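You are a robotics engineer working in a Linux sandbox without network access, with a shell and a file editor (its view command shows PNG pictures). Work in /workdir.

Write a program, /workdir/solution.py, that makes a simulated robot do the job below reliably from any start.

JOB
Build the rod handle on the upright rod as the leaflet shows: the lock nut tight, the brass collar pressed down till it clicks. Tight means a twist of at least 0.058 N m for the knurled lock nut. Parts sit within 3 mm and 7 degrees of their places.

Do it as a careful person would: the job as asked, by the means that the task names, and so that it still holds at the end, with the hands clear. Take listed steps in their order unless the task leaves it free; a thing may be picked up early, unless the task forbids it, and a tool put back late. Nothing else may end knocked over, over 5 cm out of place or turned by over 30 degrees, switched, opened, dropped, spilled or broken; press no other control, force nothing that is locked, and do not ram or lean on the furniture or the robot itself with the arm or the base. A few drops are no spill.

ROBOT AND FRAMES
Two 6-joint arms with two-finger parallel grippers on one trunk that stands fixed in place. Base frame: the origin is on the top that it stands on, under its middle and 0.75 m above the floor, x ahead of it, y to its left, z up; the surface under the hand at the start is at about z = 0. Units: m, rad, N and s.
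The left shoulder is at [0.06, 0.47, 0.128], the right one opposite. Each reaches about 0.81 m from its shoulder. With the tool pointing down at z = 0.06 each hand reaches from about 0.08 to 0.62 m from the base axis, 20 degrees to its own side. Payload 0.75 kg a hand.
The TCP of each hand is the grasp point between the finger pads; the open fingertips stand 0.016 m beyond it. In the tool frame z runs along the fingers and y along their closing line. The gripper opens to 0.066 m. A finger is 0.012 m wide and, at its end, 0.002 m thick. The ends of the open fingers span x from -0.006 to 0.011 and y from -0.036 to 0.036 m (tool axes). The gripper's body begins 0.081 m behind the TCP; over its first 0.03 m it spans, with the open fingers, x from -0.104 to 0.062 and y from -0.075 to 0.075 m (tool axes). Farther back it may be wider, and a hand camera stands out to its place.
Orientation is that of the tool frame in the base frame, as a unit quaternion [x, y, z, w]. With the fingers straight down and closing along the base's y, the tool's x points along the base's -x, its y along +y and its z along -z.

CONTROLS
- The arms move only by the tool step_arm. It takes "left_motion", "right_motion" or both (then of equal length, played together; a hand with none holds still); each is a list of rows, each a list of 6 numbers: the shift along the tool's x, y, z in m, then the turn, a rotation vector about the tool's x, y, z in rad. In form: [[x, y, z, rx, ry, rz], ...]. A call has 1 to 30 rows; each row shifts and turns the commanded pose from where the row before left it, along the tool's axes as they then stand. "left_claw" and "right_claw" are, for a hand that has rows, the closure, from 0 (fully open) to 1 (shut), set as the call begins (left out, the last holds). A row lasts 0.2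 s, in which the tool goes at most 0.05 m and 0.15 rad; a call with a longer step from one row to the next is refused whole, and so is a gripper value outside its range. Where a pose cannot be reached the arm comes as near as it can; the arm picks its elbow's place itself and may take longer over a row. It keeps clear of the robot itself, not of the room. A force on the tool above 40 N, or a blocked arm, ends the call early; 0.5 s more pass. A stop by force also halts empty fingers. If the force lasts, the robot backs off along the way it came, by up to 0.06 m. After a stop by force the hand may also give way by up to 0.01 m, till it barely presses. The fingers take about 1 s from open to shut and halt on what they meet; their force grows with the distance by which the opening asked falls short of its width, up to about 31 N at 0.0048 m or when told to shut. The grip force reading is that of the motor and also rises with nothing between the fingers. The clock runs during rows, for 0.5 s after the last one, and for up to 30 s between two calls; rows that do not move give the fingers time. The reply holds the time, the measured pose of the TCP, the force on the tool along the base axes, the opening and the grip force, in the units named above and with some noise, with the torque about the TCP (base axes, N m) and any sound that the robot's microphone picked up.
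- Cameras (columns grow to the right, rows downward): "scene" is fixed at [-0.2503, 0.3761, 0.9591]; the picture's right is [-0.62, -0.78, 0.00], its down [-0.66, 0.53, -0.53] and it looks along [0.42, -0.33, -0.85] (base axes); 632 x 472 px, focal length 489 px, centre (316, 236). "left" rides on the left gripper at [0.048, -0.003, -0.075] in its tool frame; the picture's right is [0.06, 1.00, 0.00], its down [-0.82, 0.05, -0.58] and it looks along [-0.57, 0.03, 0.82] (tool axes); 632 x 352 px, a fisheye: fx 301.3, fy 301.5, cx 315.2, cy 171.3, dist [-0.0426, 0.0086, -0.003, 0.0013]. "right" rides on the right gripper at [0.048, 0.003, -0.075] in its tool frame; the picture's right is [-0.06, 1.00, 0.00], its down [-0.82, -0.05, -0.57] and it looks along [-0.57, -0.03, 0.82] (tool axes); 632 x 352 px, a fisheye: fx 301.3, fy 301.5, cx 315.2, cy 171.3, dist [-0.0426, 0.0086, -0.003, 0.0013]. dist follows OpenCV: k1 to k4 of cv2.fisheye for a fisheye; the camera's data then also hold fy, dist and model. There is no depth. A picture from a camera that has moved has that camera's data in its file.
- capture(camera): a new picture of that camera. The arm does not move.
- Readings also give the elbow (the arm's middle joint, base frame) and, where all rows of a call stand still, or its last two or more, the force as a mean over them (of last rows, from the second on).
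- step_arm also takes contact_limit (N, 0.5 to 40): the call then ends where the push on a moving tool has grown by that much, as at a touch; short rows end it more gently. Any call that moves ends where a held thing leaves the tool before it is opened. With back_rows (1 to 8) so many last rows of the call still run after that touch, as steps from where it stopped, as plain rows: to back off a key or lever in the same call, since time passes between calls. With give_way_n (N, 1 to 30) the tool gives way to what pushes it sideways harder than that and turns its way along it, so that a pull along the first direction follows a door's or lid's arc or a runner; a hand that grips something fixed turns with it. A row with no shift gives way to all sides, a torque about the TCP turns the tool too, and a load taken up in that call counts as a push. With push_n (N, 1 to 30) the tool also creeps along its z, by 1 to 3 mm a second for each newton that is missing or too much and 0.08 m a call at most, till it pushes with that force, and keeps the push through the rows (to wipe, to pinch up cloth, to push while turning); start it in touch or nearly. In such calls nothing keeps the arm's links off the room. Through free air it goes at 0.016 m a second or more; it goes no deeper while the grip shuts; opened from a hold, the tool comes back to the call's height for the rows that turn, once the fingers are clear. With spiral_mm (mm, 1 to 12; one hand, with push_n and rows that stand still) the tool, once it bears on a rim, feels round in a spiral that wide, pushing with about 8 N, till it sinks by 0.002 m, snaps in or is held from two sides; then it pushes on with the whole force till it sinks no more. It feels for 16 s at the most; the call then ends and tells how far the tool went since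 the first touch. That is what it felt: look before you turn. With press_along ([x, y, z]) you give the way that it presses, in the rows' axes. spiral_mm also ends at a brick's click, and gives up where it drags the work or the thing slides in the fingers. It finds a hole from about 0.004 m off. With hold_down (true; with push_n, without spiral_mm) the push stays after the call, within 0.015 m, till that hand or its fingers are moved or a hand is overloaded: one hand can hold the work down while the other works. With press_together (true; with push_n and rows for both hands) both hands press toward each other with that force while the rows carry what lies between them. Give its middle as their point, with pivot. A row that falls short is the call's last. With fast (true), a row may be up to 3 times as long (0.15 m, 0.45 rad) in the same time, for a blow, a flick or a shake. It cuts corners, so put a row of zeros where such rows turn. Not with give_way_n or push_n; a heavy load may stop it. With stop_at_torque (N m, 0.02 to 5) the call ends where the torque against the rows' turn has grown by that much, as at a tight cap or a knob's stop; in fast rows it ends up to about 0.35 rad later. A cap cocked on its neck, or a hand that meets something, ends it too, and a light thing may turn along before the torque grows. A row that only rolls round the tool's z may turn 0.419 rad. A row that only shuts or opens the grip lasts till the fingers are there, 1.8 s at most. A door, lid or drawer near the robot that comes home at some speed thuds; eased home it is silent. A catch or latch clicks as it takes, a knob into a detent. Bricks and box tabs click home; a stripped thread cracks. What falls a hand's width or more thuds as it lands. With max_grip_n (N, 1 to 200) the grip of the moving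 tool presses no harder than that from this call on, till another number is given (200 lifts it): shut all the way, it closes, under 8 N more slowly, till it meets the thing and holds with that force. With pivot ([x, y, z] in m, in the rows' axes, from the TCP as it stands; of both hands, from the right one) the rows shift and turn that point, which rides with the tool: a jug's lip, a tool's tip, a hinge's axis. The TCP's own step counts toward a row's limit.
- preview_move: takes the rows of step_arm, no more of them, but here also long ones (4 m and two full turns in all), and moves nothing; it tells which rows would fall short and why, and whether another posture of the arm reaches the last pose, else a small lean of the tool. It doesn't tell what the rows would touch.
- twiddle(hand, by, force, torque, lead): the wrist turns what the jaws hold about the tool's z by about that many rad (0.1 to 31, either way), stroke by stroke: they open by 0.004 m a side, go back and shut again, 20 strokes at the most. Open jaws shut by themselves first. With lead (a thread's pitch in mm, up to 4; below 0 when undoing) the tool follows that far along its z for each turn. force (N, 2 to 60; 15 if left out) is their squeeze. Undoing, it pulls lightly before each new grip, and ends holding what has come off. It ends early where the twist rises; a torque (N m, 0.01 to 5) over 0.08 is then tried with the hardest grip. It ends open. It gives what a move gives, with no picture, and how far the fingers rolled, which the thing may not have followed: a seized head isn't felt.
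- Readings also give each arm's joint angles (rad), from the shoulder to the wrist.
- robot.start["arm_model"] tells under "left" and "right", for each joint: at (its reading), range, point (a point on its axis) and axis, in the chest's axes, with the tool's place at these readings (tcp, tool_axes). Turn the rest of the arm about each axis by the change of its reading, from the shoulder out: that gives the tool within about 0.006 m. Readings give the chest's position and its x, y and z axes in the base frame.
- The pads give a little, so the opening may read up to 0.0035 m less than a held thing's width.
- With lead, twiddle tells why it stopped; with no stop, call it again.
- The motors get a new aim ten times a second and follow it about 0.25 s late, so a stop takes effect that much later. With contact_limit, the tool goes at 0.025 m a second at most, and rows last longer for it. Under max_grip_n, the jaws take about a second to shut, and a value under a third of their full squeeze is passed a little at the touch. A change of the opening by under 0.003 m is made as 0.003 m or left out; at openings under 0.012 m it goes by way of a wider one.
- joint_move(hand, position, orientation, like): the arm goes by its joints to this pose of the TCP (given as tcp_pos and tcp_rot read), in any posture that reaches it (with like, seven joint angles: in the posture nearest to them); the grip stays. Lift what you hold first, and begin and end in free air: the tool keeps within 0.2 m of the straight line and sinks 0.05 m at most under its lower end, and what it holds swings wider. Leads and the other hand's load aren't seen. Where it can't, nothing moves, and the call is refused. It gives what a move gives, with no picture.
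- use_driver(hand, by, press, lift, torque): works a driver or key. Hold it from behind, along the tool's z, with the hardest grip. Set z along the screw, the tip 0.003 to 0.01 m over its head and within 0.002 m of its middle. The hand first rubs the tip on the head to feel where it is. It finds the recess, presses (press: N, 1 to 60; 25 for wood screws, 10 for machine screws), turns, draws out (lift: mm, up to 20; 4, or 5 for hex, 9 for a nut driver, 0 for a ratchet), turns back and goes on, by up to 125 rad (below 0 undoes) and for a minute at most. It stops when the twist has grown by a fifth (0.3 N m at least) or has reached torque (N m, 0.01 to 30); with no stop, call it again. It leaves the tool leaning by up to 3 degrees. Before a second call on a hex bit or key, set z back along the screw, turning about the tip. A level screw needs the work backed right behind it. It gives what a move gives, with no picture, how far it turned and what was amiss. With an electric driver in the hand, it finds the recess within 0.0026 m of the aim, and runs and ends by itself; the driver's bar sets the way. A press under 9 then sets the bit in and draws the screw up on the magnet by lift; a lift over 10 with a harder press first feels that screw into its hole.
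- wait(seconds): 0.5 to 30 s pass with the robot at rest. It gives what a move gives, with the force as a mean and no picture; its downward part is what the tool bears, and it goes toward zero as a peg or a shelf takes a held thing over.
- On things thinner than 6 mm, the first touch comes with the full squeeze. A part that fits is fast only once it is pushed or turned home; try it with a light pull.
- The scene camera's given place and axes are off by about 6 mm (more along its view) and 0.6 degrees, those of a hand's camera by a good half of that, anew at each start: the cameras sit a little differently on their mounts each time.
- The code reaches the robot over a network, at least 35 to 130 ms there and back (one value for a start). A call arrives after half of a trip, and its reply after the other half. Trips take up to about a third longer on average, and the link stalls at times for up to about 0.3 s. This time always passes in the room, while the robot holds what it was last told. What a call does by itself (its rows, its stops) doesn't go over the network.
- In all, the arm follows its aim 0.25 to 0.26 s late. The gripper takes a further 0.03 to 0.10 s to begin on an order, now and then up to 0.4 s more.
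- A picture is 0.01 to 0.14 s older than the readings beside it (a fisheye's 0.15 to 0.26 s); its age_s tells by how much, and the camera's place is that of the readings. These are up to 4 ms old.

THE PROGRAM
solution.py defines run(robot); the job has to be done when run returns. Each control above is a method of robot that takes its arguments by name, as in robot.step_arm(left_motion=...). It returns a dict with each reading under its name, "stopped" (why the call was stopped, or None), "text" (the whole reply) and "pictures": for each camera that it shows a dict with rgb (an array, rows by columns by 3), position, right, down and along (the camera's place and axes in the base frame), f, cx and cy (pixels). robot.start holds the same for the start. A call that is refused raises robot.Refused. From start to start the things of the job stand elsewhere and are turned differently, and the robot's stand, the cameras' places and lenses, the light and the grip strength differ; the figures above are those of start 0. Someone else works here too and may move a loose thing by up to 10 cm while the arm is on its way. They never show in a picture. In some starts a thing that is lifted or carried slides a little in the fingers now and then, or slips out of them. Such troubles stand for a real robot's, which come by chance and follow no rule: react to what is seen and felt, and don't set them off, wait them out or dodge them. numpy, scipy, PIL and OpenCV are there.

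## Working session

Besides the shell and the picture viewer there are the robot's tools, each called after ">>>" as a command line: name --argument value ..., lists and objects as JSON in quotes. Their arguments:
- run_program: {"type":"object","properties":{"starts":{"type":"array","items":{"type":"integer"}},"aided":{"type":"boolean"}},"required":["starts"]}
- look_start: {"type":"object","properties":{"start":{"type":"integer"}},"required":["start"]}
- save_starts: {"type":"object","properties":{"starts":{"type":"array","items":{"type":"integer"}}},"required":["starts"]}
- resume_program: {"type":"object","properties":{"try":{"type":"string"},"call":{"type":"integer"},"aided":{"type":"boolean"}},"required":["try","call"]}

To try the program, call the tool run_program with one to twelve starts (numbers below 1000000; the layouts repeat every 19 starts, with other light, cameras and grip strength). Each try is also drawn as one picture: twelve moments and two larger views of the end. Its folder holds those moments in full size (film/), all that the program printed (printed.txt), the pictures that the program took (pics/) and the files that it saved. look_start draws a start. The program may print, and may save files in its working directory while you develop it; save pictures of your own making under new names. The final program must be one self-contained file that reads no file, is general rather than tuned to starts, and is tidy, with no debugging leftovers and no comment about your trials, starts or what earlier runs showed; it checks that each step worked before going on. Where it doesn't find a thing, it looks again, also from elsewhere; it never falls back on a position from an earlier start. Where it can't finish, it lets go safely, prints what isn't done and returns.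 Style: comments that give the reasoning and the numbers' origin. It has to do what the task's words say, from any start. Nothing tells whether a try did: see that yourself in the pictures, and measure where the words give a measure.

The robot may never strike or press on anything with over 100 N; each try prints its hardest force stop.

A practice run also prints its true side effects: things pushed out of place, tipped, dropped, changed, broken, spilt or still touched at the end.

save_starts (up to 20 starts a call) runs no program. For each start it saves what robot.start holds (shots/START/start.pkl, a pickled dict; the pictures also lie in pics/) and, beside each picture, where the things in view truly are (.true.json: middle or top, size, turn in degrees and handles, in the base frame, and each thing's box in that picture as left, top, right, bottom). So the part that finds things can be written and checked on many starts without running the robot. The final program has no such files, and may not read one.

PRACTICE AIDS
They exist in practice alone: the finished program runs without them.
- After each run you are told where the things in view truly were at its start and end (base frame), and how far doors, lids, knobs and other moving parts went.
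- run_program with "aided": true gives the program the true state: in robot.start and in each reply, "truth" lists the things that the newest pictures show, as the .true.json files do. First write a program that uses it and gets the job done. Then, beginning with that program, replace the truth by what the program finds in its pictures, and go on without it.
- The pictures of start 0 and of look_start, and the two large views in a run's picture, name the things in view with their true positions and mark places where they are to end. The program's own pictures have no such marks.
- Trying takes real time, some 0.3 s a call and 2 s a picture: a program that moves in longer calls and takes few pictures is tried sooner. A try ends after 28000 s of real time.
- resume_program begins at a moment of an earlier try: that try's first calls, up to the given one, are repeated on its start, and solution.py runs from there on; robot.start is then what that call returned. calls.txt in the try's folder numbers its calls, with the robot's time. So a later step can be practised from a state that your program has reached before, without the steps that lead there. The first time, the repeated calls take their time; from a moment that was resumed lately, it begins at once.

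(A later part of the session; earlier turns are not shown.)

>>> run_program --starts '[38,42,50,43,48,49]' --aided true

```text
start 38: the program ran to its end; ended at 1166 s after 828 calls; force stops 0; side effects: none; picture: runs/022_start38/film.png
truly, at the start (base frame, m): rubber butt ring middle [0.204, 0.209, 0.016], turned -93.0 degrees; pale cork ring middle [0.196, 0.264, 0.016], turned -17.0 degrees; pale cork ring middle [0.265, 0.243, 0.016], turned -12.0 degrees; dark cork ring middle [0.077, 0.219, 0.016], turned 7.0 degrees; pale cork ring middle [0.308, -0.031, 0.014], turned -124.0 degrees; dark cork ring middle [0.023, 0.284, 0.006], turned 138.0 degrees; reel seat middle [0.334, -0.203, 0.021], turned -90.0 degrees; sliding hood middle [0.116, -0.209, 0.017], turned 39.0 degrees; dark cork ring middle [0.281, 0.124, 0.016], turned 39.0 degrees; pale cork ring middle [0.019, 0.198, 0.006], turned -40.0 degrees; cork nose cone middle [0.311, -0.093, 0.016], turned 156.0 degrees; knurled lock nut middle [0.057, -0.151, 0.012], turned 176.0 degrees; brass collar middle [0.035, -0.202, 0.005], turned 33.0 degrees; rod stand middle [0.183, 0.0, 0.125], turned -90.0 degrees; rod work board middle [0.183, 0.0, 0.008], turned -90.0 degrees; leaflet middle [0.461, -0.266, 0.133], turned -86.0 degrees
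truly, at the end (base frame, m): rubber butt ring middle [0.183, 0.0, 0.042], turned -18.0 degrees; pale cork ring middle [0.183, 0.0, 0.067], turned 49.0 degrees; pale cork ring middle [0.183, 0.0, 0.054], turned 33.0 degrees; dark cork ring middle [0.183, -0.001, 0.105], turned 105.0 degrees; pale cork ring middle [0.183, 0.0, 0.196], turned -32.0 degrees; dark cork ring middle [0.183, 0.0, 0.184], turned -52.0 degrees; reel seat middle [0.183, -0.001, 0.144], turned 13.0 degrees; sliding hood middle [0.183, -0.001, 0.156], turned -17.0 degrees; dark cork ring middle [0.183, -0.001, 0.08], turned 68.0 degrees; pale cork ring middle [0.183, 0.0, 0.092], turned 147.0 degrees; cork nose cone middle [0.183, 0.0, 0.213], turned -86.0 degrees; knurled lock nut middle [0.183, -0.001, 0.169], turned 90.0 degrees; brass collar middle [0.183, 0.0, 0.228], turned -178.0 degrees; leaflet middle [0.461, -0.266, 0.133], turned -86.0 degrees; paint box middle [0.449, -0.69, 0.008], turned -175.0 degrees
Trying again: the sliding hood is no longer where it was
Trying again: the fingers did not get round the nut
Trying again: the arm did not arrive
The handle is built.

start 42: the program ran to its end; ended at 1048 s after 778 calls; force stops 0; side effects: none; picture: runs/022_start42/film.png
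truly, at the start (base frame, m): rubber butt ring middle [0.098, 0.135, 0.016], turned -134.0 degrees; pale cork ring middle [0.076, 0.033, 0.016], turned -172.0 degrees; pale cork ring middle [0.223, 0.139, 0.016], turned 20.0 degrees; dark cork ring middle [0.163, 0.095, 0.016], turned -90.0 degrees; pale cork ring middle [0.308, 0.165, 0.014], turned -119.0 degrees; dark cork ring middle [0.02, 0.133, 0.006], turned 2.0 degrees; reel seat middle [0.289, -0.178, 0.043], turned 136.0 degrees; sliding hood middle [0.179, -0.367, 0.017], turned -34.0 degrees; dark cork ring middle [0.258, 0.063, 0.016], turned 6.0 degrees; pale cork ring middle [0.205, 0.029, 0.016], turned -171.0 degrees; cork nose cone middle [0.234, -0.206, 0.02], turned 8.0 degrees; knurled lock nut middle [0.14, -0.245, 0.016], turned -115.0 degrees; brass collar middle [0.148, 0.014, 0.015], turned 71.0 degrees; rod stand middle [0.183, -0.1, 0.125], turned -90.0 degrees; leaflet middle [0.43, -0.349, 0.133], turned -89.0 degrees; rod work board middle [0.183, -0.1, 0.008], turned -90.0 degrees
truly, at the end (base frame, m): rubber butt ring middle [0.183, -0.1, 0.042], turned -114.0 degrees; pale cork ring middle [0.183, -0.1, 0.067], turned -120.0 degrees; pale cork ring middle [0.183, -0.1, 0.092], turned 54.0 degrees; dark cork ring middle [0.183, -0.1, 0.105], turned -27.0 degrees; pale cork ring middle [0.183, -0.1, 0.196], turned -126.0 degrees; dark cork ring middle [0.183, -0.1, 0.184], turned 36.0 degrees; reel seat middle [0.183, -0.1, 0.144], turned 160.0 degrees; sliding hood middle [0.183, -0.1, 0.156], turned -147.0 degrees; dark cork ring middle [0.183, -0.1, 0.08], turned 33.0 degrees; pale cork ring middle [0.183, -0.1, 0.054], turned -143.0 degrees; cork nose cone middle [0.183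, -0.1, 0.213], turned 3.0 degrees; knurled lock nut middle [0.183, -0.1, 0.169], turned 150.0 degrees; brass collar middle [0.183, -0.1, 0.228], turned 120.0 degrees; leaflet middle [0.43, -0.349, 0.133], turned -89.0 degrees
Trying again: the arm did not arrive
The handle is built.

start 50: the program ran to its end; ended at 1144 s after 841 calls; force stops 0; side effects: none; picture: runs/022_start50/film.png
truly, at the start (base frame, m): rubber butt ring middle [0.148, 0.217, 0.016], turned -75.0 degrees; pale cork ring middle [0.029, 0.103, 0.006], turned 129.0 degrees; pale cork ring middle [0.271, 0.182, 0.016], turned 84.0 degrees; dark cork ring middle [0.098, 0.332, 0.016], turned -33.0 degrees; pale cork ring middle [0.33, 0.359, 0.006], turned 158.0 degrees; dark cork ring middle [0.018, 0.324, 0.006], turned -150.0 degrees; reel seat middle [0.368, -0.016, 0.012], turned 69.0 degrees; sliding hood middle [0.018, -0.128, 0.007], turned 89.0 degrees; dark cork ring middle [0.31, 0.272, 0.013], turned -163.0 degrees; pale cork ring middle [0.141, 0.27, 0.016], turned -23.0 degrees; cork nose cone middle [0.311, 0.089, 0.017], turned -162.0 degrees; knurled lock nut middle [0.157, -0.113, 0.016], turned 17.0 degrees; brass collar middle [0.143, -0.211, 0.015], turned -112.0 degrees; paint box middle [0.449, -0.64, 0.008], turned -175.0 degrees; art brush middle [0.634, -0.638, 0.126], turned 140.0 degrees; art brush middle [0.644, -0.632, 0.126], turned 108.0 degrees
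truly, at the end (base frame, m): rubber butt ring middle [0.183, 0.049, 0.042], turned 176.0 degrees; pale cork ring middle [0.183, 0.049, 0.196], turned 74.0 degrees; pale cork ring middle [0.183, 0.049, 0.092], turned 70.0 degrees; dark cork ring middle [0.183, 0.049, 0.105], turned 107.0 degrees; pale cork ring middle [0.183, 0.049, 0.054], turned -157.0 degrees; dark cork ring middle [0.183, 0.049, 0.08], turned 5.0 degrees; reel seat middle [0.183, 0.049, 0.144], turned -88.0 degrees; sliding hood middle [0.183, 0.048, 0.156], turned -177.0 degrees; dark cork ring middle [0.183, 0.049, 0.184], turned 109.0 degrees; pale cork ring middle [0.183, 0.049, 0.067], turned -160.0 degrees; cork nose cone middle [0.183, 0.049, 0.213], turned 103.0 degrees; knurled lock nut middle [0.183, 0.049, 0.169], turned -148.0 degrees; brass collar middle [0.183, 0.049, 0.228], turned 160.0 degrees; paint box middle [0.449, -0.64, 0.008], turned -175.0 degrees; leaflet middle [0.509, -0.197, 0.133], turned -93.0 degrees; art brush middle [0.634, -0.638, 0.126], turned 140.0 degrees
Trying again: the rubber butt ring is no longer where it was
The handle is built.

start 43: the program ran to its end; ended at 1149 s after 854 calls; force stops 0; side effects: none; picture: runs/022_start43/film.png
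truly, at the start (base frame, m): rubber butt ring middle [0.189, 0.22, 0.016], turned -126.0 degrees; pale cork ring middle [0.119, 0.092, 0.016], turned -108.0 degrees; pale cork ring middle [0.342, 0.103, 0.006], turned -121.0 degrees; dark cork ring middle [0.086, 0.276, 0.006], turned -19.0 degrees; pale cork ring middle [0.31, 0.254, 0.006], turned -153.0 degrees; dark cork ring middle [0.034, 0.167, 0.006], turned -135.0 degrees; reel seat middle [0.297, -0.194, 0.043], turned 83.0 degrees; sliding hood middle [0.053, -0.235, 0.013], turned -54.0 degrees; dark cork ring middle [0.247, 0.078, 0.016], turned -12.0 degrees; pale cork ring middle [0.144, 0.15, 0.016], turned -17.0 degrees; cork nose cone middle [0.225, -0.151, 0.02], turned 162.0 degrees; knurled lock nut middle [0.168, -0.238, 0.016], turned 150.0 degrees; brass collar middle [0.1, -0.323, 0.015], turned -133.0 degrees; rod stand middle [0.183, -0.05, 0.125], turned -90.0 degrees; rod work board middle [0.183, -0.05, 0.008], turned -90.0 degrees; leaflet middle [0.511, -0.306, 0.133], turned -97.0 degrees
truly, at the end (base frame, m): rubber butt ring middle [0.182, -0.05, 0.042], turned -38.0 degrees; pale cork ring middle [0.182, -0.05, 0.092], turned -38.0 degrees; pale cork ring middle [0.182, -0.05, 0.054], turned -101.0 degrees; dark cork ring middle [0.182, -0.05, 0.105], turned -174.0 degrees; pale cork ring middle [0.182, -0.05, 0.067], turned -108.0 degrees; dark cork ring middle [0.183, -0.05, 0.184], turned 91.0 degrees; reel seat middle [0.182, -0.05, 0.144], turned 71.0 degrees; sliding hood middle [0.182, -0.05, 0.156], turned -116.0 degrees; dark cork ring middle [0.182, -0.05, 0.08], turned 36.0 degrees; pale cork ring middle [0.183, -0.05, 0.196], turned 70.0 degrees; cork nose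 cone middle [0.183, -0.05, 0.213], turned 100.0 degrees; knurled lock nut middle [0.182, -0.05, 0.169], turned -28.0 degrees; brass collar middle [0.183, -0.05, 0.228], turned 135.0 degrees; leaflet middle [0.511, -0.306, 0.133], turned -97.0 degrees; paint box middle [0.449, -0.74, 0.008], turned -175.0 degrees
Trying again: the fingers did not get round the nut
Trying again: the cork nose cone is not in its place
The handle is built.

start 48: the program ran to its end; ended at 1025 s after 759 calls; force stops 0; side effects: none; picture: runs/022_start48/film.png
truly, at the start (base frame, m): rubber butt ring middle [0.114, 0.018, 0.016], turned 159.0 degrees; pale cork ring middle [0.145, 0.085, 0.016], turned 129.0 degrees; pale cork ring middle [0.289, 0.219, 0.006], turned -57.0 degrees; dark cork ring middle [0.08, 0.11, 0.016], turned -11.0 degrees; pale cork ring middle [0.316, 0.166, 0.012], turned 65.0 degrees; dark cork ring middle [0.168, 0.137, 0.016], turned 103.0 degrees; reel seat middle [0.366, -0.28, 0.012], turned 86.0 degrees; sliding hood middle [0.178, -0.258, 0.017], turned 48.0 degrees; dark cork ring middle [0.293, 0.111, 0.016], turned 37.0 degrees; pale cork ring middle [0.021, 0.125, 0.006], turned 165.0 degrees; cork nose cone middle [0.228, -0.305, 0.02], turned -90.0 degrees; knurled lock nut middle [0.018, -0.163, 0.006], turned 94.0 degrees; brass collar middle [0.088, -0.22, 0.015], turned -109.0 degrees; leaflet middle [0.519, -0.356, 0.133], turned -101.0 degrees; steel parts dish middle [0.629, 0.5, 0.021], turned 90.0 degrees; rod stand middle [0.183, -0.1, 0.125], turned -90.0 degrees
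truly, at the end (base frame, m): rubber butt ring middle [0.183, -0.099, 0.042], turned -146.0 degrees; pale cork ring middle [0.183, -0.099, 0.067], turned 169.0 degrees; pale cork ring middle [0.183, -0.099, 0.054], turned -2.0 degrees; dark cork ring middle [0.183, -0.099, 0.105], turned 74.0 degrees; pale cork ring middle [0.183, -0.099, 0.196], turned -75.0 degrees; dark cork ring middle [0.183, -0.1, 0.184], turned 122.0 degrees; reel seat middle [0.183, -0.099, 0.144], turned -118.0 degrees; sliding hood middle [0.183, -0.099, 0.156], turned 9.0 degrees; dark cork ring middle [0.183, -0.1, 0.08], turned 70.0 degrees; pale cork ring middle [0.183, -0.099, 0.092], turned -170.0 degrees; cork nose cone middle [0.183, -0.1, 0.213], turned -149.0 degrees; knurled lock nut middle [0.183, -0.099, 0.169], turned -140.0 degrees; brass collar middle [0.088, -0.22, 0.015], turned -109.0 degrees; leaflet middle [0.519, -0.356, 0.133], turned -101.0 degrees
Trying again: the sliding hood is no longer where it was
Trying again: the arm did not arrive
Trying again: the arm did not arrive
Trying again: the arm did not arrive
Trying again: the arm did not arrive
Trying again: the arm did not arrive
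Giving up: the arm did not arrive. Not done: the cork nose cone, the brass collar, pressing the collar home

start 49: the program ran to its end; ended at 1035 s after 786 calls; force stops 0; side effects: none; picture: runs/022_start49/film.png
truly, at the start (base frame, m): rubber butt ring middle [0.199, 0.245, 0.016], turned -173.0 degrees; pale cork ring middle [0.123, 0.168, 0.016], turned 163.0 degrees; pale cork ring middle [0.299, 0.225, 0.016], turned -135.0 degrees; dark cork ring middle [0.029, 0.115, 0.006], turned -170.0 degrees; pale cork ring middle [0.279, -0.065, 0.016], turned 159.0 degrees; dark cork ring middle [0.026, 0.235, 0.006], turned -108.0 degrees; reel seat middle [0.275, -0.176, 0.043], turned -172.0 degrees; sliding hood middle [0.021, -0.12, 0.007], turned 2.0 degrees; dark cork ring middle [0.294, 0.131, 0.016], turned 44.0 degrees; pale cork ring middle [0.019, 0.316, 0.006], turned 76.0 degrees; cork nose cone middle [0.227, -0.135, 0.02], turned -173.0 degrees; knurled lock nut middle [0.144, -0.262, 0.016], turned -113.0 degrees; brass collar middle [0.203, -0.097, 0.015], turned -165.0 degrees; rod stand middle [0.183, 0.0, 0.125], turned -90.0 degrees; rod work board middle [0.183, 0.0, 0.008], turned -90.0 degrees; leaflet middle [0.499, -0.263, 0.133], turned -92.0 degrees
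truly, at the end (base frame, m): rubber butt ring middle [0.183, 0.0, 0.042], turned -102.0 degrees; pale cork ring middle [0.182, 0.0, 0.092], turned -109.0 degrees; pale cork ring middle [0.183, 0.0, 0.067], turned -78.0 degrees; dark cork ring middle [0.182, 0.0, 0.184], turned 106.0 degrees; pale cork ring middle [0.183, 0.0, 0.054], turned 177.0 degrees; dark cork ring middle [0.182, 0.0, 0.105], turned 72.0 degrees; reel seat middle [0.182, 0.0, 0.144], turned 164.0 degrees; sliding hood middle [0.182, 0.0, 0.156], turned 92.0 degrees; dark cork ring middle [0.182, 0.0, 0.08], turned 69.0 degrees; pale cork ring middle [0.183, 0.0, 0.196], turned -114.0 degrees; cork nose cone middle [0.183, 0.0, 0.213], turned -148.0 degrees; knurled lock nut middle [0.182, 0.0, 0.169], turned 171.0 degrees; brass collar middle [0.183, 0.0, 0.228], turned 142.0 degrees; leaflet middle [0.499, -0.263, 0.133], turned -92.0 degrees; paint box middle [0.449, -0.69, 0.008], turned -175.0 degrees
Trying again: the arm did not arrive
Trying again: the arm did not arrive
Trying again: the arm did not arrive
Trying again: the arm did not arrive
Trying again: the arm did not arrive
The handle is built.
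```

```bash
cd /workdir; cat > dev/sum.sh <<'EOF'
for d in /workdir/runs/$1*; do echo "== $(basename $d)"; grep "Trouble:\|Error\|>>\|MOVED\|twists\|OFF" $d/debug.txt | grep -v ">> [a-z_]* \['stops so far[^']*'\]" | sed 's/np.float64//g; s/array//g; s/  */ /g; s/ [0-9]*s [0-9]*r\]/]/' | cut -c1-150 | head -${2:-14}; grep STACK $d/debug.txt | sed 's/np.float64//g; s/.*STACK//; s/\[.*//; s/[(),]//g' | tr -d '\n'; echo; done
EOF
sh dev/sum.sh 022
```

```text
== 022_start38
<run_path>.Trouble: the sliding hood is no longer where it was
[524] settle OFF 2.5 [-0.2 0.1 -3. ]
<run_path>.Trouble: the fingers did not get round the nut
[606] >> step_arm ['stopped in row 14 (left hand): the torque grew by the amount asked; the commanded pose is now the measured one']
[610] twists [0.12, 0.16, 0.15, 0.14]
<run_path>.Trouble: the arm did not arrive
[639] settle OFF 4.1 [ 0.2 1. -3.1]
[823] >> step_arm ['heard: snap']
 rubber 1.2 0.73  pale -0.3 0.78  pale 0.5 0.64  dark -0.5 0.6  pale -0.5 0.75  dark -0.7 0.77  seat -1.0 0.57  hood -0.8 0.58  nut 3.5 0.66  nut 0.4 0.6  dark -0.6 0.75  pale 0.0 0.75  cone 1.0 0.49  collar 1.6 0.58  collar 2.0 0.71 
== 022_start42
[555] >> step_arm ['stopped in row 5 (right hand): the torque grew by the amount asked; the commanded pose is now the measured one']
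[559] twists [0.09, 0.14, 0.19, 0.15]
<run_path>.Trouble: the arm did not arrive
[637] settle OFF 0.8 [-1.2 -0.7 2.6]
[773] >> step_arm ['heard: snap']
 rubber 0.4 0.76  pale -0.6 0.78  pale -0.1 0.69  dark -1.1 0.67  pale -0.7 0.75  dark -1.3 0.74  seat -1.0 0.6  hood -1.0 0.54  nut 3.7 0.68  nut 0.6 0.62  dark -1.1 0.77  pale -0.3 0.79  cone 0.3 0.46  collar 1.7 0.7  collar 1.0 0.62 
== 022_start43
[69] settle OFF 0.0 [-0. -0.7 2.5]
[180] settle OFF 0.0 [-0.7 0.6 2.6]
[200] settle OFF 4.2 [ 1.4 -0.8 4.9]
[558] settle OFF 4.4 [ 2.5 0. -1.8]
<run_path>.Trouble: the fingers did not get round the nut
[621] >> step_arm ['stopped in row 11 (right hand): the torque grew by the amount asked; the commanded pose is now the measured one']
[625] twists [0.2, 0.23, 0.16, 0.13]
[654] settle OFF 0.0 [ 1.4 -1. -1.8]
<run_path>.Trouble: the cork nose cone is not in its place
[849] >> step_arm ['heard: snap']
 rubber 1.3 0.77  pale -0.5 0.81  pale -0.2 0.68  dark -1.0 0.67  pale -0.7 0.75  dark -1.5 0.74  seat -1.3 0.56  hood -0.9 0.48  nut 3.9 0.64  nut -0.4 0.55  dark -1.0 0.79  pale -0.0 0.8  cone None  cone 0.6 0.43  collar 1.9 0.67  collar 1.8 0.64 
== 022_start48
[70] settle OFF 0.8 [ 0.1 -0.3 2.8]
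[285] settle OFF 0.8 [ 1.2 0.9 -2. ]
<run_path>.Trouble: the sliding hood is no longer where it was
[444] settle OFF 1.1 [-0.4 -0.1 -3. ]
[568] >> step_arm ['stopped in row 6 (right hand): the torque grew by the amount asked; the commanded pose is now the measured one']
[572] twists [0.16, 0.17, 0.16, 0.15]
<run_path>.Trouble: the arm did not arrive
<run_path>.Trouble: the arm did not arrive
<run_path>.Trouble: the arm did not arrive
<run_path>.Trouble: the arm did not arrive
<run_path>.Trouble: the arm did not arrive
<run_path>.Trouble: the arm did not arrive
 rubber 0.5 0.75  pale -0.1 0.78  pale 0.2 0.63  dark -1.2 0.6  pale -0.6 0.74  dark -1.2 0.72  seat -1.3 0.62  hood -1.1 0.6  nut 3.5 0.69  nut -0.5 0.61  dark -0.6 0.75  pale -0.2 0.78 
== 022_start49
[566] >> step_arm ['stopped in row 8 (left hand): the torque grew by the amount asked; the commanded pose is now the measured one']
[570] twists [0.11, 0.12, 0.16, 0.12]
[594] settle OFF 3.6 [-0.9 -3.4 -1.2]
<run_path>.Trouble: the arm did not arrive
<run_path>.Trouble: the arm did not arrive
<run_path>.Trouble: the arm did not arrive
<run_path>.Trouble: the arm did not arrive
<run_path>.Trouble: the arm did not arrive
[781] >> step_arm ['heard: snap']
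 rubber 1.0 0.76  pale -0.2 0.75  pale 0.4 0.61  dark -0.8 0.56  pale -0.2 0.73  dark -1.3 0.71  seat -1.5 0.59  hood -1.1 0.56  nut 3.7 0.63  nut -0.4 0.61  dark -0.9 0.76  pale -0.1 0.75  cone 1.0 0.46  collar 1.3 0.57  collar 2.0 0.67 
== 022_start50
<run_path>.Trouble: the rubber butt ring is no longer where it was
[600] >> step_arm ['stopped in row 13 (left hand): the torque grew by the amount asked; the commanded pose is now the measured one']
[604] twists [0.14, 0.19, 0.18, 0.22]
[615] MOVED rod stand [0.183 0.049 0.125] -90.0 0
[625] settle OFF 0.0 [0.2 0.5 2.9]
[700] MOVED rod work board [0.183 0.049 0.008] -90.0 0
[836] >> step_arm ['heard: snap']
 rubber 0.8 0.73  pale 0.1 0.77  pale 0.5 0.67  dark -0.7 0.71  pale 0.0 0.74  dark -1.1 0.71  seat -0.7 0.61  hood -1.2 0.56  nut 3.5 0.65  nut -0.5 0.6  dark -0.9 0.76  pale -0.3 0.76  cone 1.2 0.46  collar 1.4 0.71  collar 2.1 0.65 
```

```bash
cd /workdir && ls . src dev runs && wc -l src/* && cat src/10_base.py src/40_arm.py src/50_room.py
```

```text
.:
debug.txt
dev
pics
runs
shots
solution.py
src
start0
v

dev:
a2.py
a3.py
a4.py
a5.py
a6.py
a7.py
a8.py
b1.py
b2.py
b3.py
b4.py
b5.py
b6.py
b7.py
b8.py
b9.py
build.sh
c1.py
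c2.py
c3.py
c4.py
d1.py
d2.py
d3.py
d4.py
d5.py
e1.py
e2.py
e3.py
e4.py
e5.py
ed.py
kin.py
lib.py
mont.py
mv.py
p_prev.py
plot.py
rec.py
seg.sh
selfc.pkl
src_017
state7.py
state7.txt
sum.sh
t1.py
t2.py
t3.py
t4.py
t5.py
t6.py
tr.sh
vis0.py

runs:
002_start11
003_start11
004_start11
005_start11
006_start18
006_start9
007_start9
008_start9
009_start9
010_start9
011_start9
012_start9
013_start9
014_start9
015_start19
015_start20
015_start23
015_start24
015_start27
015_start29
015_start31
015_start32
015_start33
015_start34
015_start35
015_start36
016_start11
016_start19
016_start31
016_start9
017_start11
017_start19
017_start31
017_start9
018_start19
019_start19
019_start23
019_start31
020_start19
020_start42
020_start43
020_start50
021_start19
021_start42
021_start43
021_start50
022_start38
022_start42
022_start43
022_start48
022_start49
022_start50

src:
10_base.py
20_view.py
30_find.py
40_arm.py
50_room.py
60_job.py
  176 src/10_base.py
  272 src/20_view.py
  240 src/30_find.py
  289 src/40_arm.py
  153 src/50_room.py
  528 src/60_job.py
 1658 total
"""Builds the fishing-rod handle on the upright rod, as the leaflet shows.

The arms read their own pose too coarsely for a 9 mm rod, so each hand's camera is first
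located against the work board, the stand and the rod, and a model of the arm's errors is fitted
to that. Each part is then found, looked at closely, taken with a leaning hand (so that the rod
passes in front of the gripper), measured in the fingers, threaded, led down and checked.

All places are in the bench frame: its origin is on the table under the rod, z is up and y runs
along the board. Units are m, rad, N and s. A pose is a pair (position, rotation matrix).
"""
from contextlib import suppress
from dataclasses import dataclass
from itertools import product, takewhile

import cv2
import numpy as np
from scipy import ndimage
from scipy.optimize import least_squares
from scipy.sparse.csgraph import dijkstra
from scipy.spatial.transform import Rotation

# ---------------------------------------------------------------------------------------------
# The kit. Sizes are measured in calibrated hand-camera pictures.
# ---------------------------------------------------------------------------------------------

# The leaflet's steps 2 to 13.
ORDER = ['rubber', 'pale', 'pale', 'dark', 'pale', 'dark', 'seat', 'hood', 'nut',
         'dark', 'pale', 'cone', 'collar']


class Shape:
    """A turned body: its outline as (height, radius) from the foot up, and its bore, in mm."""

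    def __init__(self, name, outline_mm, bore_mm):
        self.name = name
        self.profile = np.array(outline_mm, float) / 1000
        self.bore = bore_mm / 1000
        self.height = self.profile[-1, 0]
        self.radius = self.profile[:, 1].max()
        self.profile[:, 0] -= self.height / 2  # heights count from the middle
        self.reversible = np.allclose(self.profile[:, 1], self.profile[::-1, 1])


SHAPES = {
    'rubber': Shape('rubber butt ring', [(0, 15.7), (12, 15.7)], 5.0),
    'pale': Shape('pale cork ring', [(0, 15), (12.7, 15)], 5.0),
    'dark': Shape('dark cork ring', [(0, 15), (12.7, 15)], 5.0),
    'seat': Shape('reel seat', [(0, 13.5), (15, 13.5), (15, 11.8), (38, 11.8), (38, 9.4),
                                (66, 9.4)], 5.0),
    'hood': Shape('sliding hood', [(0, 13.5), (14, 13.5)], 10.0),
    'nut': Shape('knurled lock nut', [(0, 13.7), (11, 13.7)], 10.0),
    'cone': Shape('cork nose cone', [(0, 15), (6.5, 15), (20, 9.8)], 5.0),
    'collar': Shape('brass collar', [(0, 9), (9, 8)], 4.8),
    'peg': Shape('small peg of the board', [(0, 4), (5, 4)], 0),
    'stud': Shape('large peg of the board', [(0, 8.5), (5, 8.5)], 0),
}

BOARD = (0.120, 0.290, 0.010)    # half sizes along x and y, and the height of the top
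STAND = (0.0541, 0.0691, 0.026)  # the same for the red plate, inside its 1 mm bevel
FLANGE_TOP = 0.036               # where the first part comes to rest
ROD_TOP, ROD_RADIUS = 0.239, 0.0045
TAPER, TIP_RADIUS = 0.0045, 0.0024

UP = np.array([0.0, 0.0, 1.0])


class Trouble(Exception):
    """A step did not work; it may be tried again."""


# ---------------------------------------------------------------------------------------------
# Geometry
# ---------------------------------------------------------------------------------------------

def norm(v):
    return np.linalg.norm(v, axis=-1)


def unit(v):
    v = np.asarray(v, float)
    return v / (norm(v)[..., None] + 1e-12)


def angle_between(a, b):
    return np.arccos(np.clip(unit(a) @ unit(b), -1, 1))


def rotation(vector):
    return Rotation.from_rotvec(vector).as_matrix()


def rotation_vector(matrix):
    return Rotation.from_matrix(matrix).as_rotvec()


def about(axis, angle):
    """Rotation matrices about the coordinate axis 0, 1 or 2."""
    i, j = (axis + 1) % 3, (axis + 2) % 3
    m = np.zeros(np.shape(angle) + (3, 3))
    m[..., axis, axis] = 1
    m[..., i, i] = m[..., j, j] = np.cos(angle)
    m[..., j, i], m[..., i, j] = np.sin(angle), -np.sin(angle)
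    return m


def frame_on(axis):
    """A rotation whose z is the given axis and whose y is level."""
    return about(2, np.arctan2(axis[1], axis[0])) @ about(1, np.arctan2(norm(axis[:2]), axis[2]))


def circle(centre, radius, axis=UP):
    return centre + radius * about(2, np.arange(24) * np.pi / 12)[..., 0] @ frame_on(axis).T


def swing(a, b):
    """The shortest rotation that takes direction a to b."""
    return rotation(unit(np.cross(a, b)) * angle_between(a, b))


def leaning(heading, lean):
    """A hand that points toward the heading, `lean` off straight down, its camera on top."""
    return about(2, heading) @ about(1, -lean) @ about(0, np.pi)


def compose(a, b):
    return a[0] + a[1] @ b[0], a[1] @ b[1]


def inverse(a):
    return -a[1].T @ a[0], a[1].T


def nudged(pose, step):
    """The pose shifted by step[:3] and turned about its own origin by step[3:]."""
    return pose[0] + step[:3], rotation(step[3:]) @ pose[1]


def over(points, plate, more=0.0):
    return (abs(points[..., 0]) < plate[0] + more) & (abs(points[..., 1]) < plate[1] + more)


def ground_height(points):
    """The height of the table, board or stand under the points."""
    return np.maximum(over(points, BOARD) * BOARD[2], over(points, STAND) * STAND[2])


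@dataclass(eq=False)
class Part:
    """A part's middle and axis (foot to top), and how well a picture bore that out (0 to 1)."""
    kind: str
    centre: np.ndarray
    axis: np.ndarray
    score: float = 0.0

    @property
    def shape(self):
        return SHAPES[self.kind]

    @property
    def foot(self):
        return self.centre - self.axis * self.shape.height / 2

    def moved(self, pose):
        return Part(self.kind, pose[0] + pose[1] @ self.centre, pose[1] @ self.axis, self.score)

    def rims(self):
        """Points round each corner of the outline."""
        return np.vstack([circle(self.centre + self.axis * h, r, self.axis)
                          for h, r in self.shape.profile])


# The wooden pegs that stand on the board.
PEGS = [Part(kind, np.array([x, y, 12.5]) / 1000, UP) for kind, x, row in (
    ('peg', -85, (130, 260)), ('peg', -20, (-205, 130, 195, 260)),
    ('peg', 45, (-205, -135, 130, 195, 260)),
    ('stud', -85, (-135,)), ('stud', -20, (-135,))) for y in row]

# ---------------------------------------------------------------------------------------------
# The arms
# ---------------------------------------------------------------------------------------------

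# Link lengths from robot.start['arm_model'].
SHOULDER = np.array([0.06, 0.47, 0.128])
UPPER_ARM, FOREARM, WRIST_TO_TCP = np.array([0.0595, 0.0, 0.30]), 0.30, 0.20
# The joints' ranges less a margin. The elbow stays bent, since a stretched arm reads its friction
# as a large force, and the wrist bends to one side only, which keeps it off its singularity.
JOINT_LOW = np.array([-2.6, -1.6, 0.55, -2.93, 0.2, -2.93])
JOINT_HIGH = np.array([2.6, 1.15, 3.02, 2.93, 2.12, 2.93])
FULL_OPENING = 0.066
# The cameras' nominal mounts (task text): position and rotation vector in the tool frame.
MOUNTS = {'left': ([0.048, -0.0029, -0.0746], [-0.4902, -0.4610, 1.4598]),
          'right': ([0.048, 0.0029, -0.0746], [-0.4688, -0.4979, 1.5747])}
CAMERA_DIP = np.radians(35)  # how far it looks in toward the fingers
# Friction: half of the way that a joint's command goes on reversing before the joint follows.
PLAY = np.array([3.5, 15.0, 10.0, 4.0, 4.5, 3.0]) / 1000
STIFFNESS = np.array([600, 220, 400, 75, 85, 17])  # N m for a rad that a joint lags its command
LEVERS = np.array([0.45, 0.45, 0.4, 0.2, 0.2, 0.1])  # about how far the hand goes for a rad
# Expected size of what the calibration finds: the joints' zeros, their sag per metre of
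# overhang, the base's place, and the camera's place and turn on its mount.
ERROR_SPREAD = np.repeat([0.04, 0.02, 0.015, 0.002, 0.004, 0.006], [6, 6, 2, 1, 3, 3])


class Arm:
    """One arm: its kinematics, its calibration and its moves. Poses are those of the fingers."""

    def __init__(self, robot, name, base):
        self.robot, self.name, self.base = robot, name, base
        self.side = 1 if name == 'left' else -1
        self.shoulder = SHOULDER * [1, self.side, 1]
        self.mount = (np.array(MOUNTS[name][0]), rotation(MOUNTS[name][1]))
        self.camera_on_hand = self.mount
        self.errors = np.zeros(len(ERROR_SPREAD))
        self.sightings = []  # (joints, camera position, camera axes, weight)
        self.touch_up = (np.zeros(3), np.eye(3))  # what the last picture adds to the model
        self.slack = np.zeros(6)  # where each joint's command stands within its play
        self.strain = np.zeros(6)  # how far beyond that it lags, since this was last cleared
        self.held = None  # the part in the fingers, in the hand's frame
        self.heard = ''
        self.read(robot.start)
        self.aim = self.joints.copy()

    # Kinematics -------------------------------------------------------------------------------

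    def chain(self, q):
        """TCP, tool axes, elbow and wrist in the base frame, for one or many postures."""
        q, mirror = np.moveaxis(q, -1, 0), -self.side
        axes = about(2, mirror * q[0]) @ about(1, q[1])
        elbow = self.shoulder + axes @ UPPER_ARM
        axes = axes @ about(1, q[2])
        wrist = elbow + axes[..., 2] * FOREARM
        axes = axes @ about(2, mirror * q[3]) @ about(1, q[4]) @ about(2, mirror * q[5])
        return wrist + axes[..., 2] * WRIST_TO_TCP, axes, elbow, wrist

    def jacobian(self, q):
        """The TCP's shift and turn (rows) for a rad of each joint (columns)."""
        tcp, axes = self.chain(q + np.eye(7, 6) * 1e-6)[:2]
        return np.c_[tcp[:6] - tcp[6], rotation_vector(axes[:6] @ axes[6].T)].T / 1e-6

    def unchain(self, tcp, axes):
        """The inverse of chain; out of reach, the elbow comes out stretched."""
        mirror, upper = -self.side, norm(UPPER_ARM)
        crook = np.arctan2(UPPER_ARM[0], UPPER_ARM[2])
        w = tcp - axes[:, 2] * WRIST_TO_TCP - self.shoulder
        bend = np.arccos(np.clip((w @ w - upper ** 2 - FOREARM ** 2) / (2 * upper * FOREARM), -1, 1))
        heading = np.arctan2(w[1], w[0])
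        pitch = (np.arctan2(norm(w[:2]), w[2])
                 - np.arctan2(FOREARM * np.sin(bend), upper + FOREARM * np.cos(bend)))
        m = (about(2, heading) @ about(1, pitch + bend)).T @ axes
        return np.array([mirror * heading, pitch - crook, bend + crook,
                         mirror * np.arctan2(m[1, 2], m[0, 2]), np.arccos(np.clip(m[2, 2], -1, 1)),
                         mirror * np.arctan2(m[2, 1], -m[2, 0])])

    @staticmethod
    def _misreading(q, errors):
        """How far the joints truly are from their readings: a zero error and a sag."""
        forearm = q[..., 1] + q[..., 2]
        s, c = np.sin(forearm), np.cos(forearm)
        s3, c3, s4, c4 = np.sin(q[..., 3]), np.cos(q[..., 3]), np.sin(q[..., 4]), np.cos(q[..., 4])
        elbow = FOREARM * s + WRIST_TO_TCP / 3 * (s * c4 + c * s4 * c3)
        overhang = np.stack([0 * s, 0.45 * np.sin(q[..., 1] + 0.2) + elbow, elbow,
                             -WRIST_TO_TCP * s * s4 * s3, WRIST_TO_TCP * (c * s4 + s * c4 * c3),
                             0 * s], -1)
        return errors[:6] + errors[6:12] * overhang

    def camera_model(self, q, errors):
        tcp, axes = self.chain(q + self._misreading(q, errors))[:2]
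        position, turn = nudged(self.mount, errors[15:])
        return ((tcp + axes @ position) @ self.base[1].T + self.base[0] + errors[12:15],
                self.base[1] @ axes @ turn)

    def hand(self, q=None):
        """The hand's true pose now, or at the given joint readings."""
        position, axes = compose(self.camera_model(self.joints if q is None else q, self.errors),
                                 inverse(self.camera_on_hand))
        return position @ self.touch_up[1].T + self.touch_up[0], self.touch_up[1] @ axes

    def solve(self, pose):
        """The joint readings at which the hand truly has this pose, or None."""
        base = compose(self.touch_up, (self.base[0] + self.errors[12:15], self.base[1]))
        camera = compose(inverse(base), compose(pose, self.camera_on_hand))
        q = true = self.unchain(*compose(camera, inverse(nudged(self.mount, self.errors[15:]))))
        for _ in range(2):
            q = true - self._misreading(q, self.errors)
        return q if np.all(q > JOINT_LOW) and np.all(q < JOINT_HIGH) else None

    def line(self, start, end, step):
        """Postures along the straight way between two poses, or None."""
        turn = rotation_vector(end[1] @ start[1].T)
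        count = int(max(norm(end[0] - start[0]) / step, norm(turn) / 0.08)) + 1
        way = [self.solve(nudged(start, np.r_[end[0] - start[0], turn] * t))
               for t in np.arange(1, count + 1) / count]
        if any(q is None for q in way) or np.any(abs(np.diff(way, axis=0)) > 1):
            return None
        return np.array(way)

    # Seeing -----------------------------------------------------------------------------------

    def look(self, bare_from):
        """Takes a picture, locates it on the bench and improves the arm's model with it."""
        picture = self.snap()
        if not self.sightings:
            first = self.robot.start['pictures'][self.name]
            self.camera_on_hand = locate_on_hand([View(p, self.mount) for p in (picture, first)],
                                                 self.opening)
        doubt = max(0.015 / (1 + len(self.sightings)), 0.0015)
        view = View(picture, self.camera_model(self.joints, self.errors))
        hand = compose(view.pose, inverse(self.camera_on_hand))
        for corners in (FINGER_BLADE, FINGER_KNUCKLE):
            for side in (-1, 1):
< truncated lines 445-457 >
            weight = np.linalg.cholesky(np.linalg.inv(spread)).T
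            self.sightings.append((self.joints, *view.pose, weight))
            self._calibrate()
        self.touch_up = compose(view.pose, inverse(self.camera_model(self.joints, self.errors)))
        return view

    def snap(self):
        self.read(self.robot.wait(seconds=0.5))  # pictures are up to 0.26 s old
        return self.robot.capture(camera=self.name)['pictures'][self.name]

    def _calibrate(self):
        q, positions, axes, weights = (np.array(column) for column in zip(*self.sightings))

        def residuals(errors):
            position, turn = self.camera_model(q, errors)
            miss = np.c_[position - positions, rotation_vector(turn @ axes.transpose(0, 2, 1))]
            return np.r_[(weights @ miss[..., None]).ravel(), errors / ERROR_SPREAD]

        self.errors = least_squares(residuals, self.errors, x_scale=ERROR_SPREAD, loss='soft_l1',
                                    f_scale=2, max_nfev=25).x

    # Moving -----------------------------------------------------------------------------------

    def read(self, reply):
        """Takes the readings in. The joint angles are rounded to 0.1 degrees, so they are
        refined with the TCP's position (good to 0.05 mm) and its turn (1.2 mrad)."""
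        q = np.delete(reply[self.name + '_joint angles'], 2)  # the third is a placeholder
        tcp, axes = self.chain(q)[:2]
        turn = Rotation.from_quat(reply[self.name + '_tcp_rot']).as_matrix() @ axes.T
        weight = 0.0006 / np.repeat([0.00005, 0.0012], 3)
        slope = self.jacobian(q) * weight[:, None]
        miss = np.r_[reply[self.name + '_tcp_pos'] - tcp, rotation_vector(turn)] * weight
        self.joints = q + np.linalg.solve(slope.T @ slope + np.eye(6), slope.T @ miss)
        self.opening = reply[self.name + '_opening']
        self.reply = reply
        self.heard += ' '.join(line for line in reply['text'].splitlines() if 'heard' in line)

    def send(self, aims, **options):
        """Commands these joint aims, one a row, or more rows where one would be too long."""
        rows = []
        for aim in aims:
            count = 0
            while True:
                count += 1
                tcp, axes = self.chain(np.linspace(self.aim, aim, count + 1))[:2]
                back = axes[:-1].transpose(0, 2, 1)
                shifts = (back @ np.diff(tcp, axis=0)[..., None])[..., 0]
                turns = rotation_vector(back @ axes[1:])
                if norm(shifts).max() < 0.045 and norm(turns).max() < 0.145:
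                    break
            rows += np.c_[shifts, turns].tolist()
            self.aim = aim
        for i in range(0, len(rows), 30):
            stopped = self._step(rows[i:i + 30], **options)
            if stopped:
                raise Trouble(stopped)

    def _step(self, rows, **options):
        """Plays the rows. Returns why they ended early, if they did; the command then goes on
        from where the arm stands."""
        try:
            self.read(self.robot.step_arm(**{self.name + '_motion': rows}, **options))
            short = 'out of reach' in self.reply['text']
            stopped = self.reply['stopped'] or ('a move fell short' if short else None)
        except self.robot.Refused as refusal:
            stopped = f'a move was refused: {refusal}'
        if stopped:
            self.aim, self.slack = self.joints.copy(), np.zeros(6)
        return stopped

    def follow(self, way, **options):
        """Goes through the postures, taking up each joint's play where it reverses."""
        aims, aim, last, slack = [], self.aim, self.joints, self.slack
        for q in way:
            wanted = np.where(abs(q - last) > 3e-4, np.sign(q - last) * PLAY, slack)
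            aim = aim + (q - last) + (wanted - slack)
            aims.append(aim)
            last, slack = q, wanted
        self.send(aims, **options)
        behind = slack + last - self.joints
        self.slack = np.clip(behind, -PLAY, PLAY)
        self.strain += behind - self.slack

    def glide(self, pose, step=0.015, **options):
        """Goes straight to the pose, `step` a row."""
        way = self.line(self.hand(), pose, step)
        if way is None:
            raise Trouble('a straight move is out of reach')
        self.follow(way, **options)

    def shift(self, by, step=0.015, **options):
        position, axes = self.hand()
        self.glide((position + by, axes), step, **options)

    def carried(self):
        """The held part as it stands in the room."""
        return self.held.moved(self.hand())

    def settle(self, pose, point, within, tries=8):
        """Brings a point of the hand to where the pose has it, `within` (x, y, z). The last
        millimetres are left to the joints with little friction, at the cost of a slight turn.
        If the hand bears on something, it eases off. Returns the distance that is left."""
        goal = pose[0] + pose[1] @ point

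        def miss(q):
            position, axes = self.hand(q)
            return np.r_[(position + axes @ point - goal) / within,
                         rotation_vector(axes @ pose[1].T) / 0.02]

        self.strain[:] = 0
        for _ in range(tries):
            now = miss(self.joints)
            if abs(now).max() < 1:
                break
            slope = np.array([miss(self.joints + e) - now for e in np.eye(6) * 1e-5]).T / 1e-5
            step = -np.linalg.solve(slope.T @ slope + np.diag((PLAY / 1.2e-4) ** 2), slope.T @ now)
            step[abs(step) < PLAY / 8] = 0
            self.follow([self.joints + step * min(0.8, 0.005 / norm(now[:3] * within))])
            if norm(self.jacobian(self.joints)[:3] @ self.strain) > 0.0035:  # about 8 N
                self.send([self.aim - self.strain])
                break
        return norm(miss(self.joints)[:3] * within)

    def roll(self, by, step, **options):
        """Turns the wrist about the tool's z, `step` a row. Returns why it stopped, if it did."""
        count = int(np.ceil(abs(by) / step - 1e-9)) or 1
        self.aim = self.aim - np.eye(6)[5] * self.side * by
        return self._step([[0, 0, 0, 0, 0, by / count]] * count, **options)

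    def leaning_on(self, point, force):
        """How far the command has to lie beyond the joints for a point (in the room) of the
        blocked hand to press with this force."""
        shift, turn = self.base[1] @ self.jacobian(self.joints).reshape(2, 3, 6)
        bend = (force @ shift + np.cross(point - self.hand()[0], force) @ turn) / STIFFNESS
        return bend + np.clip(2 * bend, -PLAY, PLAY)

    def claw(self, opening):
        return {self.name + '_claw': float(np.clip(1 - opening / FULL_OPENING, 0, 1))}

    def grip(self, opening, **options):
        """Sets the fingers and waits for them: about 1 s, and up to 0.5 s till they begin."""
        self.send([self.aim] * 5, **self.claw(opening), **options)


# ---------------------------------------------------------------------------------------------
# Keeping clear of things
# ---------------------------------------------------------------------------------------------

# The hand as balls (x, y, z, radius) in its own frame, from the task's extents and side views.
HAND_BALLS = np.array(
    [(0.052, 0, -0.079, 0.013), (0.03, 0, -0.088, 0.012)]  # camera and its stalk
    + [(x, y, -0.093, 0.02) for x in (-0.016, 0.016) for y in (-0.06, -0.03, 0, 0.03, 0.06)]
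    + [(x, y, z, 0.016) for x, z in ((-0.09, -0.115), (-0.06, -0.13)) for y in (-0.015, 0.015)]
    + [(0, 0, -0.13, 0.036), (0, 0, -0.165, 0.036), (0, 0, -0.2, 0.042)])
# A finger likewise, with y counted outward from its gripping face.
FINGER_BALLS = np.array(
    [(x, 0.001, 0.0145, 0.0015) for x in (-0.001, 0.007)]
    + [(x, 0.002, 0.005, 0.003) for x in (-0.001, 0.008)]
    + [(x, 0.003, -0.008, 0.005) for x in (-0.002, 0.010)]
    + [(x, 0.005, -0.025, 0.008) for x in (-0.003, 0.012)]
    + [(x, 0.008, -0.05, 0.013) for x in (-0.005, 0.018)] + [(0.003, 0.008, -0.07, 0.018)])
# Radius and height of what the robot keeps a hand out of round the arm's own base (mapped with
# preview_move), and 17 mm more, since it judges by the command, which the hand trails.
KEEP_OUT = (0.125, 0.105)
TRAVEL_GAP = 0.025  # a travelling hand strays up to 1.5 cm from its way


def finger_balls(*openings):
    return np.vstack([np.c_[finger_points(FINGER_BALLS[:, :3], opening, side), FINGER_BALLS[:, 3]]
                      for side in (-1, 1) for opening in openings])


def to_upright(points, centre, radius, top):
    """Distance to a cylinder that stands on the table."""
    aside, above = norm(points[..., :2] - centre[:2]) - radius, points[..., 2] - top
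    return np.where((aside > 0) & (above > 0), np.hypot(aside, above), np.maximum(aside, above))


def to_segment(points, a, b):
    t = np.clip(((points - a) * (b - a)).sum(-1) / ((b - a) ** 2).sum(-1), 0, 1)
    return norm(points - a - t[..., None] * (b - a))


class Room:
    """What is known to stand about, and ways round it."""

    def __init__(self, base):
        self.base = base
        self.loose = []          # parts that lie about
        self.top = FLANGE_TOP    # of what is on the rod
        # The middle of the leaflet's foot and the way that it leans back. Till it is found, it
        # is taken to stand right behind the board.
        self.leaflet = (np.array([BOARD[0] + 0.02, -0.2, 0]), np.array([1.0, 0, 0]))

    def to_furniture(self, points):
        """Distance to the leaflet, the trunk's foot and mast, and each arm's base plate and first
        link (sizes from the scene pictures)."""
        gaps = [to_leaflet(points, self.leaflet)]
        gaps += [to_upright(points, self.base[0], r, top) for r, top in ((0.055, 0.11), (0.035, 2))]
        for side in (-1, 1):
            shoulder = self.base[0] + self.base[1] @ (SHOULDER * [1, side, 1])
            gaps += [to_upright(points, shoulder, r, top) for r, top in ((0.115, 0.015), (0.065, 0.17))]
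        return np.min(gaps, axis=0)

    def gaps(self, arm, q, balls, spare=None):
        """For each posture, how far the balls (in the hand's frame) keep from the ground, and how
        far from all else but the part `spare`."""
        position, axes = arm.hand(q)
        points = position[:, None] + balls[:, :3] @ axes.transpose(0, 2, 1)
        ground = [points[..., 2]]
        for plate in (BOARD, STAND):
            beyond = abs(points) - plate
            ground.append(norm(np.maximum(beyond, 0)) + np.minimum(beyond.max(-1), 0))
        shoulder, elbow = (p @ self.base[1].T + self.base[0] for p in (arm.shoulder, arm.chain(q)[2]))
        others = [self.to_furniture(points), to_upright(points, 0 * UP, ROD_RADIUS, ROD_TOP),
                  to_upright(points, 0 * UP, 0.016, self.top),
                  to_segment(points, shoulder, elbow[:, None]) - 0.035,
                  to_upright(points, shoulder, *KEEP_OUT)]
        for part in self.loose + PEGS:
            if part is not spare:
                local = abs((points - part.centre) @ frame_on(part.axis))
                others.append(to_upright(local, 0 * UP, part.shape.radius, part.shape.height / 2))
        return [(np.min(gaps, axis=0) - balls[:, 3]).min(1) for gaps in (ground, others)]

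    def body_gap(self, arm, q):
        """The least gap round the forearm and the hand, without its fingers, in each posture."""
        elbow, wrist = (p @ self.base[1].T + self.base[0] for p in arm.chain(q)[2:])
        forearm = np.linspace(wrist, elbow, 9)
        gaps = np.minimum(self.to_furniture(forearm), to_upright(forearm, 0 * UP, 0.016, ROD_TOP))
        return np.min([*self.gaps(arm, q, HAND_BALLS), gaps.min(0) - 0.04], axis=0)

    def clearance(self, arm, q, opening):
        """The least gap round the whole arm and what it holds, in each posture."""
        balls = finger_balls(opening)
        if arm.held:
            balls = np.r_[balls, [np.r_[arm.held.centre + arm.held.axis * 0.7 * h, r]
                                  for h, r in arm.held.shape.profile]]
        return np.min([*self.gaps(arm, q, balls), self.body_gap(arm, q)], axis=0)

    def route(self, arm, goal):
        """Postures to pass on the way to the goal: the shortest free way over a few raised and
        some random ones, testing a leg only when it is needed."""
        nodes = [arm.joints, goal]
        for position, axes in (arm.hand(), arm.hand(goal)):
            nodes += [arm.solve((position + UP * rise, axes)) for rise in (0.04, 0.08, 0.14, 0.22)]
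        chance = np.random.default_rng(0)
        for t in chance.uniform(size=120):
            q = nodes[0] + t * (goal - nodes[0]) + chance.normal(size=6) * chance.uniform(0.1, 0.5)
            nodes.append(np.clip(q, JOINT_LOW, JOINT_HIGH))
        nodes = np.array([q for q in nodes if q is not None])
        gaps = self.clearance(arm, nodes, arm.opening)
        keep = (gaps > TRAVEL_GAP) & (arm.hand(nodes)[0][:, 2] < 0.42) | (np.arange(len(nodes)) < 2)
        nodes, gaps = nodes[keep], gaps[keep]
        lengths = norm((nodes[:, None] - nodes) * LEVERS) + 0.02
        while True:
            total, before = dijkstra(lengths, indices=0, return_predecessors=True)
            if np.isinf(total[1]):
                raise Trouble('there is no free way')
            path = [1]
            while path[0]:
                path.insert(0, before[path[0]])
            for a, b in zip(path, path[1:]):
                t = np.linspace(0, 1, int(lengths[a, b] / 0.008) + 2)
                gap = self.clearance(arm, nodes[a] + np.outer(t, nodes[b] - nodes[a]), arm.opening)
                # Near a tight end of the way, the gap need only widen away from that end.
                needed = np.minimum(gaps[a] + 0.15 * t * lengths[a, b],
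                                    gaps[b] + 0.15 * (1 - t) * lengths[a, b]) - 0.004
                if np.any(gap < np.minimum(needed, TRAVEL_GAP)):
                    lengths[a, b] = lengths[b, a] = 0
                    break
            else:
                return nodes[path]

    def travel(self, arm, goal, **options):
        """Takes the arm to the posture, round everything."""
        corners = self.route(arm, goal)
        way = []
        for a, b in zip(corners, corners[1:]):
            # A first small step takes up the joints' play before the leg begins.
            way += [a + (b - a) * 0.02, b]
        arm.follow(way, **options)
        if norm((arm.joints - goal) * LEVERS) > 0.04:
            raise Trouble('the arm did not arrive')


LEAFLET_WIDTH, LEAFLET_HEIGHT, LEAFLET_LEAN = 0.42, 0.265, np.radians(22)


def to_leaflet(points, leaflet):
    """Distance to the wedge that the standing leaflet fills."""
    foot, back = leaflet
    d = points - foot
    return np.max([d @ (UP * np.sin(LEAFLET_LEAN) - back * np.cos(LEAFLET_LEAN)),
                   abs(d @ np.cross(UP, back)) - LEAFLET_WIDTH / 2,
                   d[..., 2] - LEAFLET_HEIGHT], axis=0)
```

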